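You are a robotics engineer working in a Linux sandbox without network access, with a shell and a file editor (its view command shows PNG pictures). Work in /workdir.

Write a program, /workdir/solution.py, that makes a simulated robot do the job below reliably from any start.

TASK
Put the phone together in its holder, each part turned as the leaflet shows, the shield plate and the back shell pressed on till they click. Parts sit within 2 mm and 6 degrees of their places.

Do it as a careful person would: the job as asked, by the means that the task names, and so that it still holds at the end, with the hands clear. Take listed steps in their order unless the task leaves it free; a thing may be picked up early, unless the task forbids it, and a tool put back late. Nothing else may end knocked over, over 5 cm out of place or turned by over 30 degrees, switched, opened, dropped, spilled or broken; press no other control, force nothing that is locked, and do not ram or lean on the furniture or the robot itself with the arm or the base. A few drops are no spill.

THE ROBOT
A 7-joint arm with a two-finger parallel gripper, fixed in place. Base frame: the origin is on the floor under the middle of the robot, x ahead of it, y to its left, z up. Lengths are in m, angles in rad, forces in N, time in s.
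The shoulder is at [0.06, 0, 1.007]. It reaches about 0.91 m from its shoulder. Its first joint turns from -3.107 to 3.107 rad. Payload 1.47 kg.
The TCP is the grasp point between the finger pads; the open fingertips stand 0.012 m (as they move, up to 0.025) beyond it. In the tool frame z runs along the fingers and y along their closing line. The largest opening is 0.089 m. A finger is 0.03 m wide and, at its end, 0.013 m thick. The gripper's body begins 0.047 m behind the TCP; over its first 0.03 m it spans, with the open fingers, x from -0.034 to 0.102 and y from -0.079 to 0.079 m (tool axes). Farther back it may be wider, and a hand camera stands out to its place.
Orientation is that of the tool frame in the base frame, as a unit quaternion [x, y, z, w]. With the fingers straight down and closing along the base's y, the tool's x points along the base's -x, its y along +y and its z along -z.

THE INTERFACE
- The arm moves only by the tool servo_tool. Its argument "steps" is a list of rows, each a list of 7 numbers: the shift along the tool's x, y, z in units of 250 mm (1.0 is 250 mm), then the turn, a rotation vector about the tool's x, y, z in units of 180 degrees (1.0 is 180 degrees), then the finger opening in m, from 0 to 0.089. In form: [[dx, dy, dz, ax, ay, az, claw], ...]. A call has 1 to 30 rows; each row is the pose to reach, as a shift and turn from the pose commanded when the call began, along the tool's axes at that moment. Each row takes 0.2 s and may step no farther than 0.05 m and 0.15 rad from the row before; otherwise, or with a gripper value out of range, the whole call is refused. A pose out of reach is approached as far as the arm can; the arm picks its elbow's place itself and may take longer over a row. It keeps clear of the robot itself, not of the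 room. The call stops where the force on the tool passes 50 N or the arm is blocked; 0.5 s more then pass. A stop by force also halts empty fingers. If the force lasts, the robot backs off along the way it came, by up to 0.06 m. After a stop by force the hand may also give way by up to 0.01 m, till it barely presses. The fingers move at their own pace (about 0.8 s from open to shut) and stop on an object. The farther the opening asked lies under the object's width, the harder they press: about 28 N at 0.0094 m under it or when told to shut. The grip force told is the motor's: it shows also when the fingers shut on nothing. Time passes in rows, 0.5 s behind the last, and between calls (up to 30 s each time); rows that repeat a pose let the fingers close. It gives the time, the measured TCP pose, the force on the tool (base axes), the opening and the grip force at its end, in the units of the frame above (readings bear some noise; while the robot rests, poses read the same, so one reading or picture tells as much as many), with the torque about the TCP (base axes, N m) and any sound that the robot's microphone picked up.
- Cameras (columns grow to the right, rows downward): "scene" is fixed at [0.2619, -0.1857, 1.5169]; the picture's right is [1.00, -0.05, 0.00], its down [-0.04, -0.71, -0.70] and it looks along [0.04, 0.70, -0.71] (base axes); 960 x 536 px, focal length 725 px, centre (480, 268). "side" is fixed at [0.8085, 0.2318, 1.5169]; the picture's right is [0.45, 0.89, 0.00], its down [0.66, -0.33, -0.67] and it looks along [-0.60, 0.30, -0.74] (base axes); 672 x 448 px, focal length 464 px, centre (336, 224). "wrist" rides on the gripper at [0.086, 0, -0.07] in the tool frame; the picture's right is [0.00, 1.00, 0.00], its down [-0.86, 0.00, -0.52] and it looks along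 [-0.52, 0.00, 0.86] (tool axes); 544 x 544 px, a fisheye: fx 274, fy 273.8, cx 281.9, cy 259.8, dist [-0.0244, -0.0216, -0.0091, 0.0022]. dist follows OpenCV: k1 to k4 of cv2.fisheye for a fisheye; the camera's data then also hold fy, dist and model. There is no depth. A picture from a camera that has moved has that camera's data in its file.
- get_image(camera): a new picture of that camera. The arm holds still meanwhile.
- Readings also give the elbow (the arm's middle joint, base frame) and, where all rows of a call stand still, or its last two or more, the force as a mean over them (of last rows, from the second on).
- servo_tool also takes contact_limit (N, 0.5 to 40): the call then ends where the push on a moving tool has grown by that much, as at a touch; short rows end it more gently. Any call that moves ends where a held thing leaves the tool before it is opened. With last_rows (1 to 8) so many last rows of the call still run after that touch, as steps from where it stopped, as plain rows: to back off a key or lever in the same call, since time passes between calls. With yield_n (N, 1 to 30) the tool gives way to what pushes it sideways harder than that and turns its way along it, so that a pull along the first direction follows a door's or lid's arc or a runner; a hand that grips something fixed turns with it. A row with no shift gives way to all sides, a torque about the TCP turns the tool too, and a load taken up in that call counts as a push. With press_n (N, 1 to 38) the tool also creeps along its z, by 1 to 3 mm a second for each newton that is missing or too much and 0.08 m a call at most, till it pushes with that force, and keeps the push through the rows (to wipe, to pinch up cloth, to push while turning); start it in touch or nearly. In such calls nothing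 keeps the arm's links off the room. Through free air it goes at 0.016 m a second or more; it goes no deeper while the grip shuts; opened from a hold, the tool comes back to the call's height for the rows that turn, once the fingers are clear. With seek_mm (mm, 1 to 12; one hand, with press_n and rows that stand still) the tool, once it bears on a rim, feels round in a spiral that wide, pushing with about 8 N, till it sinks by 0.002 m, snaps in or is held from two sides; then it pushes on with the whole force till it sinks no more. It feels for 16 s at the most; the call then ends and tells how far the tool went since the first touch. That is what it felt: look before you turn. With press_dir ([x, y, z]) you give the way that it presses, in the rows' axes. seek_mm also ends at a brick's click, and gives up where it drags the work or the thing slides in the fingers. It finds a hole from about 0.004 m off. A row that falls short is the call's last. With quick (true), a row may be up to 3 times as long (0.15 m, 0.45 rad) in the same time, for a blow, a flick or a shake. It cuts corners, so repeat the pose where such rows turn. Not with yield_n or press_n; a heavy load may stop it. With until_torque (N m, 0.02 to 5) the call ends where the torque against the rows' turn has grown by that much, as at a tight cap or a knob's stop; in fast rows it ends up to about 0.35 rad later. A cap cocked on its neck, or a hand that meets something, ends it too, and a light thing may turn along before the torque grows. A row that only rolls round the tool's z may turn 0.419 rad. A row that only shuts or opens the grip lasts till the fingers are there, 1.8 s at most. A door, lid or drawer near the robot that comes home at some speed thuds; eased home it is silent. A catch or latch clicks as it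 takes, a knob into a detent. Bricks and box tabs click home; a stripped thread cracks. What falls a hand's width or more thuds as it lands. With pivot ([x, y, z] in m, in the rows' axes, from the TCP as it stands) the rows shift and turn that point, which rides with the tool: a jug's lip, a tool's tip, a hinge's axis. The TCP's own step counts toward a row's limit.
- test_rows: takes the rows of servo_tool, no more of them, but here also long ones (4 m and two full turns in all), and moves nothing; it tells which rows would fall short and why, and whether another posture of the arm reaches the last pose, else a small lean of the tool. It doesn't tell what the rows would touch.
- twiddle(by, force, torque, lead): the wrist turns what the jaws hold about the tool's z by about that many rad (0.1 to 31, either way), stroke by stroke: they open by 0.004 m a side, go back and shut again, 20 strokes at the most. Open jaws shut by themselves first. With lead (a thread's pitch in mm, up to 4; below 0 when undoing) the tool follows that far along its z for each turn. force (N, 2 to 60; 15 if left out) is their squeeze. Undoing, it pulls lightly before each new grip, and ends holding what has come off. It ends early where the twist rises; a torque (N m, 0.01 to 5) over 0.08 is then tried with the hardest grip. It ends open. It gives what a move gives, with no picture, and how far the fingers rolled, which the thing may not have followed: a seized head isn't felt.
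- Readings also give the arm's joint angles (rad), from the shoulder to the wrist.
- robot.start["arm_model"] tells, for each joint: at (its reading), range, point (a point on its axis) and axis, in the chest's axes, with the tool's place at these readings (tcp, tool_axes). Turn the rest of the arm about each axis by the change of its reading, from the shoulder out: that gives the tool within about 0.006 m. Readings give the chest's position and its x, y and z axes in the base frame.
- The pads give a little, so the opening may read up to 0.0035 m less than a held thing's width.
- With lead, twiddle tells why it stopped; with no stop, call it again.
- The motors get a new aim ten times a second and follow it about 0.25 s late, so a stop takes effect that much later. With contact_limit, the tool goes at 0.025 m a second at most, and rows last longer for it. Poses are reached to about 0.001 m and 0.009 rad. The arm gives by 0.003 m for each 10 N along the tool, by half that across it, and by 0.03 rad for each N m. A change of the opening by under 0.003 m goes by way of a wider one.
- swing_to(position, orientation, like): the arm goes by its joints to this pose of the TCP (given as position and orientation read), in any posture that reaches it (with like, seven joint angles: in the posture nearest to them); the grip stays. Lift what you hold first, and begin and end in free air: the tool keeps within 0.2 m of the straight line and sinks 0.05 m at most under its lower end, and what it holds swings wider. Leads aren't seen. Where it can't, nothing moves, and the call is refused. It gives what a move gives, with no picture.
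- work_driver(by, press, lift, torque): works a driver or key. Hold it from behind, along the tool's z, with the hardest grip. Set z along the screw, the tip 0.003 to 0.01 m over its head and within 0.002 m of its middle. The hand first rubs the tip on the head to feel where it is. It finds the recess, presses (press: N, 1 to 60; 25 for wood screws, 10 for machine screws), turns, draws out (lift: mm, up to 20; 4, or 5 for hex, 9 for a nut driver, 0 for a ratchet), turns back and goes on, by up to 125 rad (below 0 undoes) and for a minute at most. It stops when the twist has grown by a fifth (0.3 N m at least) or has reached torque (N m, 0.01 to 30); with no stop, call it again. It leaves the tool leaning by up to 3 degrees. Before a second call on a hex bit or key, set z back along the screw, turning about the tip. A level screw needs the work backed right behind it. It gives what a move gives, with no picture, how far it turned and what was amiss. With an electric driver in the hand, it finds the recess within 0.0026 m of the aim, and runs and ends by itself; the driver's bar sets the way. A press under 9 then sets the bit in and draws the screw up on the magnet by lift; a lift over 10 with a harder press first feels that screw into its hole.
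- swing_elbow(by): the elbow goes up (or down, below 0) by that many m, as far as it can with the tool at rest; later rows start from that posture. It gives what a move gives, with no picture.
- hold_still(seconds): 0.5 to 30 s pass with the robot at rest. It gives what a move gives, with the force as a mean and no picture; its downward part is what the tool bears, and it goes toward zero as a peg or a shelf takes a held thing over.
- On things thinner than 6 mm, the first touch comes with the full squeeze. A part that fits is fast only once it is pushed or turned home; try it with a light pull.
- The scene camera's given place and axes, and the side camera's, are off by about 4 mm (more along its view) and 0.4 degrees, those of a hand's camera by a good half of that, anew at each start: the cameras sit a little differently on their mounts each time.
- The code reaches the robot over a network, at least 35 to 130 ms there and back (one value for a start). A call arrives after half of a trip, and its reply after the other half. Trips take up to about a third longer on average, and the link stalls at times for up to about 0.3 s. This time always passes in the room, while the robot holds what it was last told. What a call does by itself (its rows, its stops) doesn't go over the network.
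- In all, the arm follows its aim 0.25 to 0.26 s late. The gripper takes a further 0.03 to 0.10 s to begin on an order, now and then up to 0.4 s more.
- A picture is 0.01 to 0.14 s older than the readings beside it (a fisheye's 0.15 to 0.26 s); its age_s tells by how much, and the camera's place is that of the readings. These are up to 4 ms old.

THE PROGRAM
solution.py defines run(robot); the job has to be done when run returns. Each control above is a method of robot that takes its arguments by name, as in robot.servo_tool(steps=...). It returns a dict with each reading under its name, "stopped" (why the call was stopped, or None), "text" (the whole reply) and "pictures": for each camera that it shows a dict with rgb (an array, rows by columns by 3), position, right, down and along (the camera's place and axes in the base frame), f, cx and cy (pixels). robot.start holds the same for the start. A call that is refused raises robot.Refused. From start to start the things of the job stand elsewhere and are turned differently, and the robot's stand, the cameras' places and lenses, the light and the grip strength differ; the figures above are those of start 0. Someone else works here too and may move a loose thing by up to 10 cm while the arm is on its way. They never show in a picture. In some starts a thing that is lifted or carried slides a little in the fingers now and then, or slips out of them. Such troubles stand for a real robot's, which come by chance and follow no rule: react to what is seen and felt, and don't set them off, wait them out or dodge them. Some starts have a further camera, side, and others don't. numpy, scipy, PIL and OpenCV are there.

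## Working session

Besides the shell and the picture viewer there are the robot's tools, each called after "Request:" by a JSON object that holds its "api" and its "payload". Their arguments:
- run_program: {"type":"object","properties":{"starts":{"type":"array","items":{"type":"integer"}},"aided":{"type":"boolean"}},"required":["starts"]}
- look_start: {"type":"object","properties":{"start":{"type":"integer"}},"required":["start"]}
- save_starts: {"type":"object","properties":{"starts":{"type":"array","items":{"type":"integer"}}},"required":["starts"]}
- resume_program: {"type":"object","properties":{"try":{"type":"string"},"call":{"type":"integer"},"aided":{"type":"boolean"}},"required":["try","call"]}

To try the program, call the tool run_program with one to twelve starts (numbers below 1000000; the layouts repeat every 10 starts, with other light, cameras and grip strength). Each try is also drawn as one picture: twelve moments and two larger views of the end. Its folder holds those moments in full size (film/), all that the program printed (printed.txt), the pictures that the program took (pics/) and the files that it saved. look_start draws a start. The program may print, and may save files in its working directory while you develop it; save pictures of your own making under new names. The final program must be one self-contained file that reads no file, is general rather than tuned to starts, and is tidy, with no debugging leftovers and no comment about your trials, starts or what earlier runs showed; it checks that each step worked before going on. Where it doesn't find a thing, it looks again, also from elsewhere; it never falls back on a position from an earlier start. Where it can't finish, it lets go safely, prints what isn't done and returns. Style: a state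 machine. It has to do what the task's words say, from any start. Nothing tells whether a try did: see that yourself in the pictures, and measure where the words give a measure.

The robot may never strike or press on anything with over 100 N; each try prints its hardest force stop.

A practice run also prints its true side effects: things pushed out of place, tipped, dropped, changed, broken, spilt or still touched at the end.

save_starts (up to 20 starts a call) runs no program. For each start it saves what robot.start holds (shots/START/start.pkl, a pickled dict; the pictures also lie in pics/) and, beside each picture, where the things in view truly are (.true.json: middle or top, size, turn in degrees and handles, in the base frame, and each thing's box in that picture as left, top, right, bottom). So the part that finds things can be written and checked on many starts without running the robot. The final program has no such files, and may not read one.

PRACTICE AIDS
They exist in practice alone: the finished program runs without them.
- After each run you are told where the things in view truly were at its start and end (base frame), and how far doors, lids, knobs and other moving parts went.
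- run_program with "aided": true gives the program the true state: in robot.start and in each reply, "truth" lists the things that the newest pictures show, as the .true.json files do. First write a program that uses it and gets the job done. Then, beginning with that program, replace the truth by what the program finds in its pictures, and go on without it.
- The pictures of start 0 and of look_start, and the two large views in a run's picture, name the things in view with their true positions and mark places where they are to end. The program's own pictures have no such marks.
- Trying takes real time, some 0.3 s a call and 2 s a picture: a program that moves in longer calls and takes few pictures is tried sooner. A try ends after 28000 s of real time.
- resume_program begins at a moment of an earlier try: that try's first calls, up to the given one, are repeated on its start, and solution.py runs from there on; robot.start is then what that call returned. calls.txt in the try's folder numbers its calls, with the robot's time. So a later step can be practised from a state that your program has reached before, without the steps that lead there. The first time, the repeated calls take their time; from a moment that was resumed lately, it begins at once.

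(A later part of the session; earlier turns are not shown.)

```bash
cd /workdir && cat dev/s1_geom.py dev/s2_models.py
```

```text
"""Put the phone together in its holder, in the order of the leaflet.

Lengths are in mm and poses are 4 x 4 matrices in the base frame, unless a name says otherwise.
"""
import cv2
import numpy as np
from scipy.spatial.transform import Rotation

UP = np.array([0.0, 0.0, 1.0])


# ---------------------------------------------------------------------------- poses

def pose(position=(0, 0, 0), rotvec=(0, 0, 0)):
    out = np.eye(4)
    out[:3, :3] = cv2.Rodrigues(np.asarray(rotvec, float))[0]
    out[:3, 3] = position
    return out


def shift(x=0.0, y=0.0, z=0.0):
    return pose((x, y, z))


def turn(axis, degrees):
    return pose(rotvec=np.radians(degrees) * np.eye(3)["xyz".index(axis)])


def inverse(a):
    out = np.eye(4)
    out[:3, :3] = a[:3, :3].T
    out[:3, 3] = -a[:3, :3].T @ a[:3, 3]
    return out


def apply(a, points):
    return np.asarray(points, float) @ a[:3, :3].T + a[:3, 3]


def twist(a):
    """Shift and rotation vector of a pose."""
    return np.concatenate([a[:3, 3], Rotation.from_matrix(a[:3, :3]).as_rotvec()])


def unit(v):
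    return np.asarray(v, float) / max(np.linalg.norm(v), 1e-9)


def heading(a):
    return np.degrees(np.arctan2(a[1, 0], a[0, 0]))


def lean(a):
    """Angle in degrees between a thing's own z and the vertical."""
    return np.degrees(np.arccos(np.clip(a[2, 2], -1, 1)))


def wrap(degrees):
    return (degrees + 180) % 360 - 180


def adjoint(a):
    """Carries a twist from a's own axes into the axes that a is given in."""
    out = np.zeros((6, 6))
    out[:3, :3] = out[3:, 3:] = a[:3, :3]
    out[:3, 3:] = np.cross(a[:3, 3], a[:3, :3].T).T
    return out


# ---------------------------------------------------------------------------- shapes

def rounded(x0, x1, y0, y1, radius=0.0):
    """Counter-clockwise outline of a rectangle with round corners."""
    radius = min(radius, (x1 - x0) / 2 - 0.01, (y1 - y0) / 2 - 0.01)
    arc = np.linspace(0, 90, 5) if radius > 0.3 else np.array([45.0])
    radius = radius if radius > 0.3 else 0.0
    corners = [(x1 - radius, y1 - radius), (x0 + radius, y1 - radius),
               (x0 + radius, y0 + radius), (x1 - radius, y0 + radius)]
    return np.array([(x + radius * np.cos(a), y + radius * np.sin(a))
                     for k, (x, y) in enumerate(corners) for a in np.radians(arc + 90 * k)])


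class Shape:
    """A body made of upright slabs.

    A row is (material, x0, x1, y0, y1, z0, z1, corner radius). A slab without thickness is a
    print on a face, and a "hole" is cut through the slab before it.
    """

    def __init__(self, rows):
        self.rows = rows
        self.starts, self.ends, self.edge_face = [], [], []
        self.normals, self.offsets, self.face_patch, self.patches = [], [], [], []
        slabs = []
        for material, x0, x1, y0, y1, z0, z1, radius in rows:
            outline = rounded(x0, x1, y0, y1, radius)
            if material == "hole":
                slabs[-1][1].append(outline[::-1])
            else:
                slabs.append((material, [outline], z0, z1))
        for slab in slabs:
            self._add_slab(*slab)
        for name in ("starts", "ends", "edge_face", "normals", "offsets", "face_patch"):
            setattr(self, name, np.array(getattr(self, name)))
        self.low, self.high = self.starts.min(0), self.starts.max(0)
        self.size = self.high - self.low
        self.corners = np.array(np.meshgrid(*zip(self.low, self.high))).reshape(3, -1).T

    def _add_slab(self, material, loops, z0, z1):
        def at(loop, z):
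            return np.column_stack([loop, np.full(len(loop), z)])

        self._add_face([at(loop, z1) for loop in loops], UP, (material, "top"))
        if z1 - z0 < 0.05:
            return
        self._add_face([at(loop, z0) for loop in loops], -UP, (material, "bottom"))
        for loop in loops:
            for a, b in zip(loop, np.roll(loop, -1, 0)):
                normal = unit([b[1] - a[1], a[0] - b[0], 0])
                quarter = round(np.degrees(np.arctan2(normal[1], normal[0])) / 90) % 4
                wall = np.array([[*a, z0], [*b, z0], [*b, z1], [*a, z1]])
                self._add_face([wall], normal, (material, quarter))

    def _add_face(self, loops, normal, patch):
        if patch not in self.patches:
            self.patches.append(patch)
        for loop in loops:
            self.starts.extend(loop)
            self.ends.extend(np.roll(loop, -1, 0))
            self.edge_face.extend([len(self.normals)] * len(loop))
        self.normals.append(normal)
        self.offsets.append(normal @ loops[0][0])
        self.face_patch.append(self.patches.index(patch))


def runs(counts):
    """0 .. n-1 for each n of counts, end to end."""
    return np.arange(counts.sum()) - np.repeat(np.cumsum(counts) - counts, counts)


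def rasterise(shape, placed, focal, centre, size):
    """Draws a shape, placed in a pinhole camera's axes: patch number + 1 and 1 / depth per pixel."""
    width, height = size
    normals = shape.normals @ placed[:3, :3].T
    offsets = shape.offsets + normals @ placed[:3, 3]
    keep = offsets[shape.edge_face] < -1e-3
    face = shape.edge_face[keep]
    a, b = (apply(placed, p[keep]) for p in (shape.starts, shape.ends))
    a, b = (focal * p[:, :2] / np.maximum(p[:, 2:], 5.0) + centre for p in (a, b))
    first, last = (np.clip(np.ceil(pick(a[:, 1], b[:, 1])), 0, height).astype(int)
                   for pick in (np.minimum, np.maximum))
    edge = np.repeat(np.arange(len(a)), last - first)
    row = first[edge] + runs(last - first)
    a, b, face = a[edge], b[edge], face[edge]
    column = a[:, 0] + (row - a[:, 1]) * (b[:, 0] - a[:, 0]) / (b[:, 1] - a[:, 1])
    column = np.clip(np.ceil(column), 0, width).astype(np.int64)
    crossings = np.sort((face * height + row) * (width + 1) + column)
    face, pixel = np.divmod(crossings[::2], height * (width + 1))
    row, column = np.divmod(pixel, width + 1)
    length = crossings[1::2] - crossings[::2]
    plane = normals[face] / offsets[face, None] * 2.0 ** 36
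    near = (plane[:, 0] * (column - centre[0]) + plane[:, 1] * (row - centre[1])) / focal + plane[:, 2]
    along = runs(length)
    keys = (np.repeat(near.astype(np.int64) * 256 + shape.face_patch[face] + 1, length)
            + np.repeat((plane[:, 0] / focal).astype(np.int64) * 256, length) * along)
    buffer = np.zeros(width * height, np.int64)
    np.maximum.at(buffer, np.repeat(row * width + column, length) + along, keys)
    buffer = buffer.reshape(height, width)
    return buffer & 255, buffer.astype(np.float32) * np.float32(2.0 ** -44)


# ---------------------------------------------------------------------------- the kit

COLOURS = {}


def disc(material, x, y, radius, z0, z1):
    return material, x - radius, x + radius, y - radius, y + radius, z0, z1, radius


def block(material, x, y, length, width, z0, z1, radius=0.0):
    return material, x - length / 2, x + length / 2, y - width / 2, y + width / 2, z0, z1, radius


FRAME_ROWS = [
    ("rim", -65.87, 65.87, -29.91, 29.91, 0, 4.85, 8.1), ("hole", -62.48, 62.48, -26.61, 26.61, 0, 0, 4.3),
    ("lip", -64.19, 64.19, -28.36, 28.36, 4.85, 7.78, 6.4), ("hole", -62.48, 62.48, -26.61, 26.61, 0, 0, 4.3),
    ("logic floor", -62.48, -27.93, -26.61, 12.5, 3.99, 3.99, 3.0),
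    ("rib", -62.48, -27.93, -26.61, 12.5, 3.89, 3.89, 0),
    ("camera floor", -62.48, -27.93, 12.5, 26.61, 1.88, 1.88, 0),
    ("cell floor", -27.93, 41.35, -26.61, 26.61, 2.03, 2.03, 0),
    ("port floor", 41.35, 62.48, -26.61, 14.04, 2.03, 2.03, 0),
    ("rib", -27.93, -26.6, -26.61, 26.61, 1, 6.72, 0), ("rib", 40.16, 41.35, -26.61, 26.61, 1, 6.72, 0),
    ("rib", -62.48, -27.93, 12.5, 13.85, 1, 6.72, 0),
    ("rib", -62.48, -58.16, 13.85, 26.61, 1, 6.83, 0), ("rib", -30.95, -27.93, 13.85, 26.61, 1, 6.83, 0),
    ("rib", 41.35, 62.48, 12.5, 26.61, 1, 6.72, 0), ("hole", 46.68, 57.61, 14.04, 24.97, 0, 0, 0),
    ("motor floor", 46.68, 57.61, 14.04, 24.97, 3.79, 3.79, 0)]
FRAME = Shape(FRAME_ROWS)

SHAPES = dict(
    logic=Shape([("green", -16.75, 16.75, -18.95, 18.95, 0, 0.9, 4), ("steel", -14.47, 4.0, -16.59, 1.82, 0.9, 2.3, 0),
              ("steel", -14.41, -3.02, 4.95, 15.77, 0.9, 2.3, 0), ("black", 0.13, 8.92, 6.01, 14.96, 0.9, 2.0, 0),
              ("gold", 11.55, 14.51, -3.11, 5.72, 0.9, 1.9, 0), ("gold", 11.55, 14.51, -15.11, -6.28, 0.9, 1.9, 0)]),
    camera=Shape([("steel", -12.75, 12.75, -5.67, 5.67, 0, 4.55, 0.8)]
              + [disc("black", x, 0, 3.56, 4.55, 5.2) for x in (-8.42, 0, 8.42)]
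              + [disc("glass", x, 0, 2.3, 5.22, 5.22) for x in (-8.42, 0, 8.42)]),
    port=Shape([("blue", -10, 10, -19, 19, 0, 0.75, 4.2), ("steel", 2.65, 9.59, 2.76, 11.02, 0.75, 1.7, 0),
              ("gold", -8.02, -5.14, -11.9, -2.03, 0.75, 1.65, 0)]),
    motor=Shape([disc("brass", 0, 0, 4.95, 0, 3.3), disc("black", 0, 0, 3.84, 3.5, 3.5)]),
    speaker=Shape([("black", -9.95, 9.95, -18.95, 18.95, 0, 2.45, 4), ("silver", -6.05, 5.9, -14.93, 0.91, 2.47, 2.47, 0),
              ("mesh", -4.76, 4.61, -13.64, -0.38, 2.49, 2.49, 0), ("gold", -7.03, -3.04, 12.54, 15.51, 2.47, 2.47, 0),
              ("gold", -7.03, -3.04, 8.03, 10.99, 2.47, 2.47, 0)]),
    cell=Shape([("black", -32.5, 32.5, -25.9, 25.9, 0, 3.9, 1.75), ("yellow", -32.33, -23.96, -24.5, 24.5, 3.92, 3.92, 0),
              ("white", 10.11, 28.55, -20.05, -6.03, 3.92, 3.92, 0), ("mesh", 11.08, 26.73, -19.1, -7.06, 3.94, 3.94, 0)]),
    shield=Shape([("slate", -62.1, -20, -26.15, 13.62, 0, 0.85, 4.2), ("slate", -62.1, -20, 0, 13.62, 0, 0.85, 0),
              ("slate", -30.39, 42.25, -26.15, 26.15, 0, 0.85, 0), ("black", 30, 62.1, -26.15, 26.15, 0, 0.83, 4.2),
              ("steel", -25.99, 42.25, -25.26, 25.26, 0.87, 0.87, 0), disc("violet", -38.92, 0, 5.83, 0.87, 0.87)]),
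    shell=Shape([("navy", -65.95, 65.95, -30, 30, 0, 3.7, 7.9), ("black", -58.64, -30.74, 13.74, 26.41, 3.7, 4.0, 5),
              disc("white", -53.15, 9.03, 1.87, 3.72, 3.72), disc("violet", -39.15, 0, 5.9, 3.72, 3.72)]),
    sim=Shape([("red", -7.52, 7.52, -13.39, 13.49, 0.6, 1.8, 2.5), ("red", -8.35, 8.35, -13.49, -12.15, 0, 2.6, 0),
              ("white", -4.43, 4.43, -5.17, 7.25, 1.82, 1.82, 0), ("gold", -3.57, 3.57, -3.15, 5.33, 1.84, 1.84, 0)]))
SEATS = dict(logic=(-45.2, -7.05, 3.99), camera=(-44.55, 20.23, 1.88), port=(51.9, -7.05, 2.03), motor=(52.15, 19.5, 3.3),
             speaker=(51.9, -7.05, 3.7), cell=(6.78, 0, 2.03), shield=(0, 0, 6.8), shell=(0, 0, 4.85), sim=(-46, -17.8, 0))


# ---------------------------------------------------------------------------- the hand

HAND_CAMERA = shift(85.7, 0, -70) @ turn("y", -31.16) @ turn("z", 90)
LENS_CIRCLE, PALM_EDGE = 1.02, 0.56

def tip_reach(opening):
    return float(np.interp(opening, [0, 10, 20, 40, 60, 75, 89], [24.6, 25.0, 25.1, 24.0, 21.0, 17.1, 12.0]))

def hand_silhouette(opening):
    tip, half = tip_reach(opening), opening / 2
    boxes = []
    for side in (-1, 1):
        boxes += [((-16, side * (half - 0.2), tip - 40), (16, side * (half + 8), tip + 0.6)),
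                  ((-16, side * (half + 4), tip - 40), (16, side * (half + 15), tip - 10)),
                  ((-15, side * (half - 1), -50), (15, side * (half + 30), tip - 40))]
    return boxes

def shape_colours(shape):
    return np.full((len(shape.patches), 3), 100.0)
```

```bash
cd /workdir && cat dev/s3_vis.py dev/s4_arm.py
```

```text
# ---------------------------------------------------------------------------- pictures

def blur(image, sigma):
    return cv2.GaussianBlur(image, (0, 0), sigma).reshape(image.shape)


class View:
    """A picture and the pose of its camera. The hand camera's mount error is kept in `mount`."""

    def __init__(self, picture, mount=None, opening=None):
        self.data = picture
        self.rgb = np.asarray(picture["rgb"], np.float32)
        axes = np.column_stack([picture[k] for k in ("right", "down", "along")])
        self.told = pose(1000 * np.asarray(picture["position"]), Rotation.from_matrix(axes).as_rotvec())
        self.mount = np.eye(4) if mount is None else mount
        self.clear = np.ones(self.rgb.shape[:2], np.float32)
        if opening is not None:
            self._mask_hand(opening)

    @property
    def camera(self):
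        return self.told @ self.mount

    def pixels(self, points):
        """Where points, given in the camera's axes, lie in the picture."""
        data = self.data
        x, y, z = np.moveaxis(points, -1, 0)
        if data.get("model") == "fisheye":
            radius = np.hypot(x, y) + 1e-9
            angle = np.minimum(np.arctan2(radius, z), 1.4)
            scale = angle * np.polyval([*data["dist"][::-1], 1.0], angle ** 2) / radius
        else:
            scale = 1 / np.maximum(z, 1e-3)
        return np.stack([data["cx"] + data["f"] * scale * x,
                         data["cy"] + data.get("fy", data["f"]) * scale * y], -1).astype(np.float32)

    def sample(self, points, smooth=0.0):
        """Colours at a grid of points in the camera's axes, and whether they can be seen."""
        where = self.pixels(points)
        rgb = blur(self.rgb, smooth) if smooth > 0.3 else self.rgb
        return (cv2.remap(rgb, where, None, cv2.INTER_CUBIC, borderMode=cv2.BORDER_REPLICATE),
                cv2.remap(self.clear, where, None, cv2.INTER_LINEAR) > 0.99)

    def _mask_hand(self, opening):
        rows, columns = np.indices(self.clear.shape)
        rows, columns = (rows - self.data["cy"]) / self.data["f"], (columns - self.data["cx"]) / self.data["f"]
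        self.clear[(np.hypot(rows, columns) > LENS_CIRCLE) | (rows > PALM_EDGE)] = 0
        from_tool = inverse(HAND_CAMERA @ self.mount)
        for low, high in hand_silhouette(opening):
            grid = np.array(np.meshgrid(*np.linspace(low, high, 5).T)).reshape(3, -1).T
            hull = cv2.convexHull(self.pixels(apply(from_tool, grid)))
            cv2.fillConvexPoly(self.clear, np.round(hull).astype(np.int32), 0)


class Window:
    """A piece of a view as a pinhole camera aimed at a thing would see it."""

    FINE = 3

    def __init__(self, view, shape, placed, margin, step=1.0):
        seen = inverse(view.camera) @ placed
        corners = apply(seen, shape.corners)
        z = unit(sum(map(unit, corners)))
        y = unit(np.cross(z, seen[:3, 0] + 0.09 * seen[:3, 1]))
        self.view, self.aim = view, np.eye(4)
        self.aim[:3, :3] = np.column_stack([np.cross(y, z), y, z])
        self.focal = view.data["f"] / step
        corners = corners @ self.aim[:3, :3]
        flat = self.focal * np.clip(corners[:, :2] / np.maximum(corners[:, 2:], 5.0), -1.3, 1.3)
        self.pitch = max(corners[:, 2].mean(), 5.0) / self.focal
        border = margin / self.pitch + 3
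        self.centre = np.ceil(border - flat.min(0))
        self.size = np.ceil(flat.max(0) + border + self.centre).astype(int)
        x, y = np.meshgrid(*[(np.arange(n) - c) / self.focal for n, c in zip(self.size, self.centre)])
        self.rays = np.stack([x, y, np.ones_like(x)], -1).astype(np.float32)
        self.rgb, self.clear = view.sample(self.rays @ self.aim[:3, :3].T, 0.45 * (step - 1))

    @property
    def camera(self):
        return self.view.camera @ self.aim

    def draw(self, shape, placed, fine=FINE):
        return rasterise(shape, inverse(self.camera) @ placed, self.focal * fine,
                         (self.centre + 0.5) * fine - 0.5, self.size * fine)

    def hide(self, shape, placed, others):
        """Leaves out the pixels where other things stand in front of the shape."""
        own = cv2.dilate(self.draw(shape, placed, 1)[1], np.ones((5, 5), np.uint8))
        for other, where in others:
            near = self.draw(other, where, 1)[1]
            front = (own > 0) & (near > own * 1.004)
            self.clear &= cv2.dilate(front.astype(np.uint8), np.ones((3, 3), np.uint8)) == 0


class Match:
    """How a shape at a pose compares with a window; each face's colour is taken from the picture."""

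    def __init__(self, window, shape, placed):
        width, height = window.size
        fine, count = window.FINE, len(shape.patches) + 1
        patch, near = window.draw(shape, placed)
        seen = np.flatnonzero(np.bincount(patch.ravel(), minlength=count) + (np.arange(count) == 0))
        number = np.zeros(count, np.int64)
        number[seen] = np.arange(len(seen))
        cell = np.arange(width * height).reshape(height, width).repeat(fine, 0).repeat(fine, 1)
        cover = np.bincount((cell * len(seen) + number[patch]).ravel(), minlength=width * height * len(seen))
        cover = blur(cover.reshape(height, width, -1).astype(np.float32) / fine ** 2, 0.9)
        image = blur(window.rgb, 0.55)
        clear = cv2.erode(window.clear.astype(np.uint8), np.ones((3, 3), np.uint8)) > 0

        behind = (clear & (cover[..., 0] > 0.97)).astype(np.float32)[..., None]
        backdrop = ((blur(image * behind, 2.0) + 1e-4 * image) / (blur(behind, 2.0) + 1e-4))
        own = clear & (cover[..., 0] < 0.9)
        shares = cover[own][:, 1:]
        rest = (image - backdrop * cover[..., :1])[own]
        usual = shape_colours(shape)[seen[1:] - 1]
        colours = np.linalg.solve(shares.T @ shares + 0.3 * np.eye(len(usual)), shares.T @ rest + 0.3 * usual)
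        colours = np.clip(colours, 0, 290).astype(np.float32)
        self.colours = {shape.patches[k - 1]: (c, n) for k, c, n in zip(seen[1:], colours, shares.sum(0))}
        self.backdrop = np.median(backdrop[behind[..., 0] > 0], 0) if behind.any() else np.full(3, 128.0)
        drawn = cover[..., 1:] @ colours + backdrop * cover[..., :1]

        near = cv2.dilate(near, np.ones((fine, fine), np.uint8))[fine // 2::fine, fine // 2::fine]
        near = cv2.dilate(np.ascontiguousarray(near), np.ones((5, 5), np.uint8))
        used = clear & (near > 0)
        mask = used.astype(np.float32)[..., None]
        norm = blur(mask, 2.5) + 1e-4

        def detail(values):
            return (values - blur(values * mask, 2.5) / norm) * mask

        slopes = []
        for order in ((1, 0), (0, 1)):
            moving = cv2.Sobel(drawn, -1, *order, ksize=1) - cv2.Sobel(backdrop, -1, *order, ksize=1) * cover[..., :1]
            slopes.append(detail(moving / 2)[used])
        error, total = detail(image - drawn), detail(image)
        weight = 1 / (1 + blur((error ** 2).sum(-1), 1.0)[used] / 500)
        point = window.rays[used] / near[used, None]
        x, y, _ = window.rays[used].T
        one, zero = np.ones_like(x), np.zeros_like(x)
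        flows = [np.column_stack(d) * (window.focal * near[used, None]) for d in ((one, zero, -x), (zero, one, -y))]
        flows = [np.hstack([f, np.cross(point, f)]) for f in flows]
        jacobian = -sum(s[:, :, None] * f[:, None, :] for s, f in zip(slopes, flows)).reshape(-1, 6)
        jacobian = jacobian @ adjoint(inverse(window.camera) @ placed)
        weighted = jacobian.T * np.repeat(weight, 3) / 2000
        self.information = weighted @ jacobian
        self.gradient = weighted @ error[used].ravel()
        self.detail, self.unexplained = (np.sqrt((v[used] ** 2).sum(-1) + 25).astype(float) - 5 for v in (total, error))
        self.detail, self.unexplained = (v.sum() * window.pitch ** 2 for v in (self.detail, self.unexplained))
        self.visible = own.sum() / max((cover[..., 0] < 0.9).sum(), 1)
        self.drawn, self.error, self.weight, self.used = drawn, error, weight, used


def refine(shape, placed, views, steps=(2.5, 1.0), prior=None, others=(), rounds=8):
    """Moves a pose till the shape matches the views; returns it with the last matches.

    `prior` is a pose and the spread (mm, rad; in its own axes) that is allowed around it.
    """
    matches = []
    for step in steps:
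        windows = [Window(view, shape, placed, 2.0 * step + 1, step) for view in views]
        for window in windows:
            if others:
                window.hide(shape, placed, others)
        for _ in range(rounds):
            matches = [Match(window, shape, placed) for window in windows]
            damping = np.diag([0.3] * 3 + [30.0] * 3)
            information = sum(m.information for m in matches) + damping
            gradient = sum(m.gradient for m in matches)
            if prior is not None:
                stiffness = 1 / np.square(prior[1])
                information = information + np.diag(stiffness)
                gradient = gradient + stiffness * twist(inverse(placed) @ prior[0])
            change = 1.3 * np.linalg.solve(information, gradient)
            travel = np.abs(apply(pose(change[:3], change[3:]), shape.corners) - shape.corners).max()
            change *= min(1.0, 1.2 * step / max(travel, 1e-6))
            placed = placed @ pose(change[:3], change[3:])
            if travel < 0.04 * step ** 2:
                break
    return placed, matches


def calibrate(shape, placed, views, steps=(4.0, 2.0, 1.0), rounds=5):
    """Finds a level thing's pose and the hand camera's mount error from views all round it."""
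    mount = views[0].mount
    for step in steps:
        windows = [Window(view, shape, placed, 2.0 * step + 2, step) for view in views]
        for _ in range(rounds):
            stiffness = 1 / np.square([50, 50, 50, 1e-4, 1e-4, 1, 3, 3, 3, 0.006, 0.006, 0.006])
            information = np.diag(stiffness)
            gradient = -stiffness * np.concatenate([np.zeros(6), twist(mount)])
            matches = [Match(window, shape, placed) for window in windows]
            for view, match in zip(views, matches):
                chain = np.hstack([np.eye(6), -adjoint(inverse(placed) @ view.camera)])
                information += chain.T @ match.information @ chain
                gradient += chain.T @ match.gradient
            change = 1.2 * np.linalg.solve(information, gradient)
            placed, mount = placed @ pose(change[:3], change[3:6]), mount @ pose(change[6:9], change[9:])
            for view in views:
                view.mount = mount
            if np.abs(change[[0, 1, 2, 6, 7, 8]]).max() < 0.03 * step:
                break
    return placed, mount, matches


# ---------------------------------------------------------------------------- the arm

def pointing_down(position, facing, tilt=0.0):
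    """Tool pose with the camera's side toward `facing`; a tilt above 0 raises the camera."""
    return pose(position) @ turn("z", facing) @ turn("x", 180) @ turn("y", tilt)


class Hand:
    """The arm and its gripper. `aim` is the pose last commanded, as far as it is known."""

    def __init__(self, robot):
        self.robot = robot
        self.reading = robot.start
        self.aim = self.pose
        self.claw = min(self.opening, 89.0)
        self.mount = np.eye(4)

    @property
    def pose(self):
        return pose(1000 * np.asarray(self.reading["position"]),
                    Rotation.from_quat(self.reading["orientation"]).as_rotvec())

    @property
    def opening(self):
        return 1000 * self.reading["grip_width"]

    @property
    def force(self):
        return np.asarray(self.reading["contact_force"], float)

    def rows(self, path):
        steps = [twist(inverse(self.aim) @ p) / np.repeat([250, np.pi], 3) for p in path]
        return [[*map(float, step), float(self.claw) / 1000] for step in steps]

    def send(self, path, **options):
        """Runs through the poses; returns whether it got to the end."""
        for first in range(0, len(path), 20):
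            rows = path[first:first + 20]
            self.reading = self.robot.servo_tool(steps=self.rows(rows), **options)
            if self.reading["stopped"]:
                self.aim = self.pose
                return False
            self.aim = rows[-1]
        return True

    def line(self, start, goal, step):
        change = twist(inverse(start) @ goal)
        count = int(np.ceil(max(np.linalg.norm(change[:3]) / step, np.linalg.norm(change[3:]) / 0.14, 1e-3)))
        return [start @ pose(s * change[:3], s * change[3:]) for s in np.arange(1, count + 1) / count]

    def move(self, *goals, step=40.0, rest=0, **options):
        path = []
        for goal in goals:
            path += self.line(path[-1] if path else self.aim, goal, step)
        return self.send(path + [goals[-1]] * rest, **options)

    def settle(self, goal, across=0.2, up=0.3, tries=30):
        """The joints move in small jumps: aims anew till the reading is close to the goal."""
        for k in range(tries):
            error = twist(inverse(self.pose) @ goal)
            slack = 1 + max(0, k - 12) / 12
            if (np.abs(error) < slack * np.array([across, across, up, 0.008, 0.008, across / 60])).all():
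                return True
            if self.force[2] > 2.5 and error[2] > 0:
                error[2] = -0.3
            wobble = 0.002 * np.array([np.sin(2.4 * k), np.cos(1.7 * k), 0])
            if not self.send([self.aim @ pose(0.7 * error[:3], 0.5 * error[3:] + wobble)]):
                return False
        return False

    def touch(self, goal, limit=2.0, step=1.5):
        """Creeps toward the goal; returns whether the hand met something on the way."""
        return not self.move(goal, step=step, contact_limit=limit)

    def grip(self, claw, rest=1):
        self.claw = float(np.clip(claw, 0, 89))
        return self.send([self.aim] * rest)

    def look(self):
        picture = self.robot.get_image(camera="wrist")["pictures"]["wrist"]
        return View(picture, self.mount, self.opening)
```

```bash
cd /workdir && cat dev/exc.py dev/ex14.py dev/ex15.py dev/eng.py dev/viz.py dev/tru.py dev/sheet.py dev/build.sh
```

```text
import pickle,time
np.set_printoptions(precision=2,suppress=True,linewidth=170)
WF=pose((283,467,0))@turn('z',-45)
D6=np.array([1,1,1,57.3,57.3,57.3])
def wt(T): return twist(inverse(WF)@T)*D6
def rel(A,B): return twist(inverse(A)@B)*D6
def camat(u,v,z,phi,t=0):
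    T=pointing_down(apply(WF,[u,v,z]),phi,t); return T@shift(-85.7,0,70)
def q(ms): return np.array([m.unexplained/max(m.detail,1e-6) for m in ms])
def snd(h): return [l for l in h.reading['text'].split('\n') if not l.split(':')[0] in ('clock','position','orientation','contact_force','ft_torque','grip_width','grasp_force','joint angles','elbow','chest position','chest axes',"joints allow a turn about the tool's z of")]
def tipz(h): return h.pose[2,3]-tip_reach(h.opening)
def cal(h):
    vs=[]; h.move(camat(-50,0,1000,135))
    for a in [(-50,0,890,135),(0,-10,890,210),(0,-90,860,210,-20),(0,0,920,130,30),(0,10,890,45),(50,0,890,-30),(0,70,890,45)]:
        h.move(camat(*a),rest=5); vs.append(h.look())
    F,h.mount,ms=calibrate(FRAME,WF@shift(z=768.7),vs); print('frame',wt(F),twist(h.mount),q(ms))
    return pose(F[:3,3])@turn('z',heading(F))
def grasp(P,facing,depth,width,along=0):
    return P@shift(z=depth+tip_reach(width))@turn('z',facing)@shift(along)@turn('x',180)
def via(h,G,z=835,**kw):
    a,b=h.aim.copy(),G.copy(); a[2,3]=max(a[2,3],z); b[2,3]=max(b[2,3],z)
    f0,f1=(heading(a)+90)%360,(heading(b)+90)%360
    m=pointing_down((a[:3,3]+b[:3,3])/2,(f0+f1)/2-90)
    if not h.move(a,m,b,step=30): print('  !!',snd(h),wt(h.pose)[:3],h.reading['clock'])
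    if not h.move(G,step=15,**kw): print('  !!',snd(h),wt(h.pose)[:3],h.reading['clock'])
def pick(h,name,P,facing,depth,squeeze=4,along=0):
    sh=SHAPES[name]; w=sh.size[1 if facing%180==0 else 0]
    G=grasp(P,facing,depth,w,along); h.claw=89
    via(h,shift(z=35)@G,rest=5); vs=[h.look()]
    P,ms=refine(sh,P,vs,prior=(P,[5,5,1,.02,.02,.3])); print(name,'at',wt(P),q(ms))
    P=pose([*P[:2,3],(745 if P[2,3]<749 else 754-(.6 if name=='sim' else 0))])@turn('z',heading(P))
    G=grasp(P,facing,depth,w,along); h.claw=w+7
    h.move(shift(z=15)@G); h.move(shift(z=2)@G,step=5); h.move(G,step=1); h.settle(G,.5,.2)
    if 0: print(' before',rel(G,h.pose),h.force,h.opening)
    h.grip(w-squeeze,4)
    H=inverse(h.pose)@P
    h.move(shift(z=12)@h.aim,step=4,rest=4); v=h.look()
    T,ms=refine(sh,h.pose@H,[v],(1.5,1.),prior=(h.pose@H,[2,2,.3,.05,.05,.1])); H2=inverse(h.pose)@T
    print(' lifted',h.reading['clock'],h.opening,h.reading['grasp_force'],rel(H,H2),q(ms),snd(h))
    return H2

def inhand(h,name,H,v):
    sh=SHAPES[name]; hp=h.pose
    T,ms=refine(sh,hp@H,[v],(1.5,1.),prior=(hp@H,[2,2,.15,.02,.02,.1]))
    return inverse(hp)@T,T,ms
def stage(h,name,H,u,v):
    S=WF@shift(u,v,754.2-(.6 if name=='sim' else 0)); G=S@inverse(H); G=pointing_down(G[:3,3],heading(G))
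    h.move(shift(z=3)@G,step=15); h.move(G,step=1.5); h.settle(G,.4,.4,8); h.grip(h.opening+6,2); h.move(shift(z=10)@G); return S
def place(h,name,H,F,gap=.5,more=5):
    sh=SHAPES[name]; S=F@shift(*SEATS[name]); G=S@inverse(H)
    G=pointing_down(G[:3,3],heading(G)); G[2,3]=F[2,3]+(8.2 if name!='shell' else 6.)+gap+tip_reach(h.opening)
    hov=shift(z=3)@G
    via(h,hov,z=812,rest=5)
    if h.reading['grasp_force']<3: print('LOST',name); h.claw=89; return
    v=h.look(); H2,T,ms=inhand(h,name,H,v)
    F2,m2=refine(FRAME,F,[v],(1.,),prior=(F,[.2,.2,.1,.001,.001,.002]),others=[(sh,T)])
    print(' hover: hand',rel(H,H2),q(ms),'frame',rel(F,F2),q(m2))
    H=H2; S=F2@shift(*SEATS[name]); z=G[2,3]
    G=pointing_down([0,0,z],heading(S@inverse(H))); G[:2,3]+=S[:2,3]-(G@H)[:2,3]
    h.move(G,step=1); t=h.reading['clock']; ok=h.settle(G,.2,.45)
    print(' release at',rel(S,h.pose@H),ok,round(h.reading['clock']-t),h.force)
    h.grip(h.opening+more,2); print(' released',rel(G,h.pose),snd(h))
    h.move(shift(z=8)@G,step=10); h.claw=89; h.move(shift(z=20)@G,step=10,rest=5); vs=[h.look()]
    T,ms=refine(sh,S,vs,others=[(FRAME,F)] if name not in('shield','shell') else (),prior=(S,[2,2,.2,.1,.1,.1])); print(' RESULT',name,rel(S,T),q(ms))

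def press(h,F,x,y,z,force):
    h.claw=0; G=grasp(F@shift(x,y,z),180,0,0); h.move(shift(z=12)@G,rest=3); h.move(shift(z=3)@G,step=3)
    for k in np.arange(2.5,-14,-1):
        h.move(shift(z=k)@G); print('   ',k,round(tipz(h)-F[2,3],2),h.force[2],snd(h), {k:v for k,v in h.reading.items() if 'sound' in k or 'hear' in k})
        if h.force[2]>force or h.reading['stopped']: break
    h.move(shift(z=12)@G,step=5)
PED=dict(logic=(-250,40),camera=(-165,40),port=(-250,-33.3),motor=(-250,-100),speaker=(-165,-33.3),sim=(-165,-101))
def run(robot):
    h=Hand(robot); F=cal(h)
    pickle.dump((F,h.mount),open('cal.pkl','wb'))
    for name,(u,v,z,y),facing,depth in [('logic',(-250,40,754,0),180,0),('camera',(-204,-11,745,-28),180,.5),('port',(-250,-34,754,0),90,0),('motor',(-212,-55,745,0),180,0),('speaker',(-165,-33,754,0),90,0),('cell',(209,-120,754,-3),180,0),('shield',(198,-28,754,-8),180,0)]:
        P=WF@shift(u,v,z)@turn('z',y)
        if z<750:
            H=pick(h,name,P,facing,depth,3); P=stage(h,name,H,*PED[name])
        H=pick(h,name,P,facing,-7.5,8); place(h,name,H,F)
    via(h,camat(0,0,900,135),rest=5); h.look()
    press(h,F,0,0,8,30)
    via(h,camat(0,0,900,135),rest=5); h.look()
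    h.claw=89
    for a in [(-250,0,860,45),(-165,0,860,45),(-210,-70,860,45),(-210,-40,860,135),(-300,-30,830,135,-10),(-210,-130,850,225)]: via(h,camat(*a),rest=5); h.look()
def run(robot):
    h=Hand(robot); F,h.mount=pickle.load(open('/workdir/runs/018_start42/cal.pkl','rb'))
    press(h,F,0,0,8,12)
    H=pick(h,'shell',WF@shift(211,58,754),180,-7.5,8); place(h,'shell',H,F)
    via(h,camat(0,-30,900,135),rest=5); h.look()
    press(h,F,0,0,10,22)
    H=pick(h,'sim',WF@shift(-215,-105,745)@turn('z',-2),90,0,3,along=-22); print(rel(np.eye(4),inverse(H)))
    P=stage(h,'sim',H,-165,-101)
    H=pick(h,'sim',P,90,-7,5,along=-22); print(rel(np.eye(4),inverse(H)))
    pickle.dump(H,open('H.pkl','wb'))
import pickle,time,sys,json,os
exec(''.join(open('/workdir/dev/'+f).read() for f in ['s1_geom.py','s2_models.py','s3_vis.py']))
from viz import mont,save,gam,grid
WF=pose((283,467,0))@turn('z',-45)
def lv(s,n,mount=None,run='005'):
    d=pickle.load(open(f'/workdir/runs/{run}_start{s}/{n}.pkl','rb')); v=View(d['pictures']['wrist'],mount,d['read']['grip_width']*1000); v.read=d['read']; return v
def u8(x): return np.clip(x,0,255).astype(np.uint8)
def orth(v,T,x0,x1,y0,y1,res):
    xs=np.arange(x0,x1,res)+res/2; ys=np.arange(y1,y0,-res)-res/2
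    P=np.stack([*np.meshgrid(xs,ys),np.zeros((len(ys),len(xs)))],-1)
    return v.sample(apply(inverse(v.camera)@T,P))
def gridmm(im,x0,x1,y0,y1,res,step=5): return grid(im,x0/1e3,x1/1e3,y0/1e3,y1/1e3,res/1e3,step/1e3)
from PIL import Image
import glob
np.set_printoptions(precision=2,suppress=True,linewidth=170)
def lp(f,mount=None,opening=89):
    d=json.load(open(f[:-4]+'.json')); d['rgb']=np.array(Image.open(f).convert('RGB')); return View(d,mount,opening)
def wt(T): return twist(inverse(WF)@T)*[1,1,1,57.3,57.3,57.3]
import numpy as np, cv2, pickle, json
from PIL import Image
O=np.array([0.283,0.467,0.0]); U=np.array([1,-1,0])/2**.5; V=np.array([1,1,0])/2**.5; Z=np.array([0,0,1.])
def W(u,v,z): return O+u*U+v*V+z*Z
def load(f,cam='wrist'):
    if f.endswith('.pkl'):
        d=pickle.load(open(f,'rb')); p=d['pictures']; return p[cam] if cam in p else list(p.values())[0]
    d=json.load(open(f[:-4]+'.json')); d={k:(np.array(v) if isinstance(v,list) else v) for k,v in d.items()}
    d['rgb']=np.array(Image.open(f).convert('RGB')); return d
def project(c,P):
    d=P-c['position']; x=d@c['right']; y=d@c['down']; z=d@c['along']
    if c.get('model')=='fisheye':
        r=np.hypot(x,y)+1e-12; t=np.arctan2(r,z); k=c['dist']; t2=t*t
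        td=t*(1+t2*(k[0]+t2*(k[1]+t2*(k[2]+t2*k[3]))))
        return np.stack([c['cx']+c['f']*td*x/r, c['cy']+c['fy']*td*y/r],-1)
    return np.stack([c['cx']+c['f']*x/z,c['cy']+c['f']*y/z],-1)
def ortho(c,o,ex,ey,x0,x1,y0,y1,res,interp=cv2.INTER_CUBIC):
    xs=np.arange(x0,x1,res)+res/2; ys=np.arange(y1,y0,-res)-res/2
    P=o+xs[None,:,None]*ex+ys[:,None,None]*ey
    m=project(c,P).astype(np.float32)
    return cv2.remap(c['rgb'],m[...,0]-0.5,m[...,1]-0.5,interp)
def grid(im,x0,x1,y0,y1,res,step=0.01):
    im=im.copy()
    for x in np.arange(np.ceil(x0/step)*step,x1,step):
        px=int(round((x-x0)/res)); cv2.line(im,(px,0),(px,8),(255,255,0),1); cv2.line(im,(px,im.shape[0]-8),(px,im.shape[0]),(255,255,0),1); cv2.putText(im,f'{x*1000:.0f}',(px-10,22),0,0.4,(255,255,0),1)
    for y in np.arange(np.ceil(y0/step)*step,y1,step):
        py=int(round((y1-y)/res)); cv2.line(im,(0,py),(8,py),(255,255,0),1); cv2.line(im,(im.shape[1]-8,py),(im.shape[1],py),(255,255,0),1); cv2.putText(im,f'{y*1000:.0f}',(10,py+4),0,0.4,(255,255,0),1)
    return im
def mont(ims,n):
    h=max(i.shape[0] for i in ims); w=max(i.shape[1] for i in ims)
    M=np.zeros((h*((len(ims)+n-1)//n),w*n,3),np.uint8)
    for k,i in enumerate(ims): M[k//n*h:k//n*h+i.shape[0],k%n*w:k%n*w+i.shape[1]]=i
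    return M
def save(im,f): Image.fromarray(im).save('/workdir/v/'+f+'.png')
def gam(im,g=0.6): return (255*(im/255.)**g).astype(np.uint8)
from eng import *
NAMES={'logic':'logic board','camera':'camera block','port':'port board','motor':'coin motor','speaker':'small loudspeaker','cell':'pouch cell','sim':'sim carrier','shield':'shield plate','shell':'back shell'}
def truth(s):
    o={}
    for f in ('scene','wrist','side'):
        p=f'/workdir/shots/{s}/pics/000_{f}.true.json'
        if os.path.exists(p):
            for t in json.load(open(p))['things']:
                for k,n in NAMES.items():
                    if t['name']==n: o[k]=(apply(inverse(WF),np.array(t['centre'])*1e3),wrap(t['yaw']+45),t['tilt'])
    return o
if __name__=='__main__':
    for s in range(10):
        print(s,' '.join(f"{k[:4]}({p[0]:.0f},{p[1]:.0f},{p[2]-700:.0f}|{y:.0f}{'/'+str(t) if t>3 else ''})" for k,(p,y,t) in truth(s).items()))
import sys,glob,cv2,numpy as np
from PIL import Image
from viz import *
d=glob.glob(f'/workdir/runs/{sys.argv[1]}*')[0]; a,b=int(sys.argv[2]),int(sys.argv[3]); 
crop=[int(x) for x in sys.argv[4].split(',')] if len(sys.argv)>4 else [0,544,0,544]; sc=float(sys.argv[5]) if len(sys.argv)>5 else .6
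fs=sorted(glob.glob(d+'/pics/*wrist.png'),key=lambda f:int(f.split('/')[-1].split('_')[0]))[a:b]; ims=[]
for k,f in enumerate(fs):
    im=gam(np.array(Image.open(f).convert('RGB'))[crop[2]:crop[3],crop[0]:crop[1]],.75); im=cv2.resize(im,None,fx=sc,fy=sc,interpolation=cv2.INTER_CUBIC if sc>1 else cv2.INTER_AREA)
    cv2.putText(im,f"{a+k}:{f.split('/')[-1][:4]}",(3,14),0,.5,(255,255,0),1); ims.append(im)
save(mont(ims,max(1,1400//ims[0].shape[1])),'a')
#!/bin/bash
cd /workdir/dev; cat s1_geom.py s2_models.py s3_vis.py s4_arm.py "$@" > ../solution.py
```

```bash
cd /workdir && ls runs | tr '\n' ' '; ls runs/020_start42 runs/020_start42/film runs/020_start42/pics; tail -5 runs/020_start42/calls.txt; tail -12 runs/020_start42/printed.txt; ls v | tr '\n' ' '
```

```text
002_start1 003_start1 004_start1 005_start0 005_start1 005_start2 005_start3 005_start4 005_start5 005_start6 005_start7 005_start8 005_start9 006_start5 007_start5 008_start1 008_start5 008_start7 009_start1 010_start1 011_start1 012_start2 013_start2 014_start12 014_start22 014_start32 014_start42 015_start12 015_start32 016_start2 016_start52 016_start62 016_start72 016_start82 017_start2 017_start62 017_start82 018_start22 018_start42 019_start42 020_start42 runs/020_start42:
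H.pkl
calls.txt
film
film.png
pics
printed.txt
solution.py

runs/020_start42/film:
00_346s.png
01_366s.png
02_366s.png
03_385s.png
04_407s.png
05_407s.png
06_428s.png
07_428s.png
08_452s.png
09_476s.png
10_476s.png
11_484s.png

runs/020_start42/pics:
345_wrist.json
345_wrist.png
361_wrist.json
361_wrist.png
380_wrist.json
380_wrist.png
384_wrist.json
384_wrist.png
405_wrist.json
405_wrist.png
408_wrist.json
408_wrist.png
430_wrist.json
430_wrist.png
442_wrist.json
442_wrist.png
458_wrist.json
458_wrist.png
485_wrist.json
485_wrist.png
435 479.4 s servo_tool
436 480.2 s servo_tool
437 482.0 s servo_tool
438 484.0 s servo_tool
439 484.1 s get_image
    -6.5 8.68 14.9 [] {}
    -7.5 8.68 15.4 [] {}
    -8.5 8.68 16.5 [] {}
    -9.5 8.68 17.4 [] {}
    -10.5 8.58 19.8 [] {}
    -11.5 8.58 22.3 [] {}
sim at [-215.15 -104.22  745.17   -0.82    0.18   -1.99] [0.19]
 lifted 445.9 17.4 13.5 [-0.89 -0.04  0.09 -2.15 -0.78 -2.41] [0.34] ['mean force: [0.23, 0.09, 0.06]']
[   0.88  -23.16   24.45 -123.21 -128.64   -1.26]
sim at [-164.8  -101.5   753.83    0.1     0.11   -0.46] [0.25]
 lifted 484.0 17.5 17.2 [-0.11 -0.74  0.21 -0.49 -0.53  0.2 ] [0.35] ['mean force: [-0.28, 0.02, 0.2]']
[   0.28  -21.5    17.1  -126.74 -126.82    0.04]
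a.png b.png l0.png l1.png l2.png m0.png m1.png m2.png 
```

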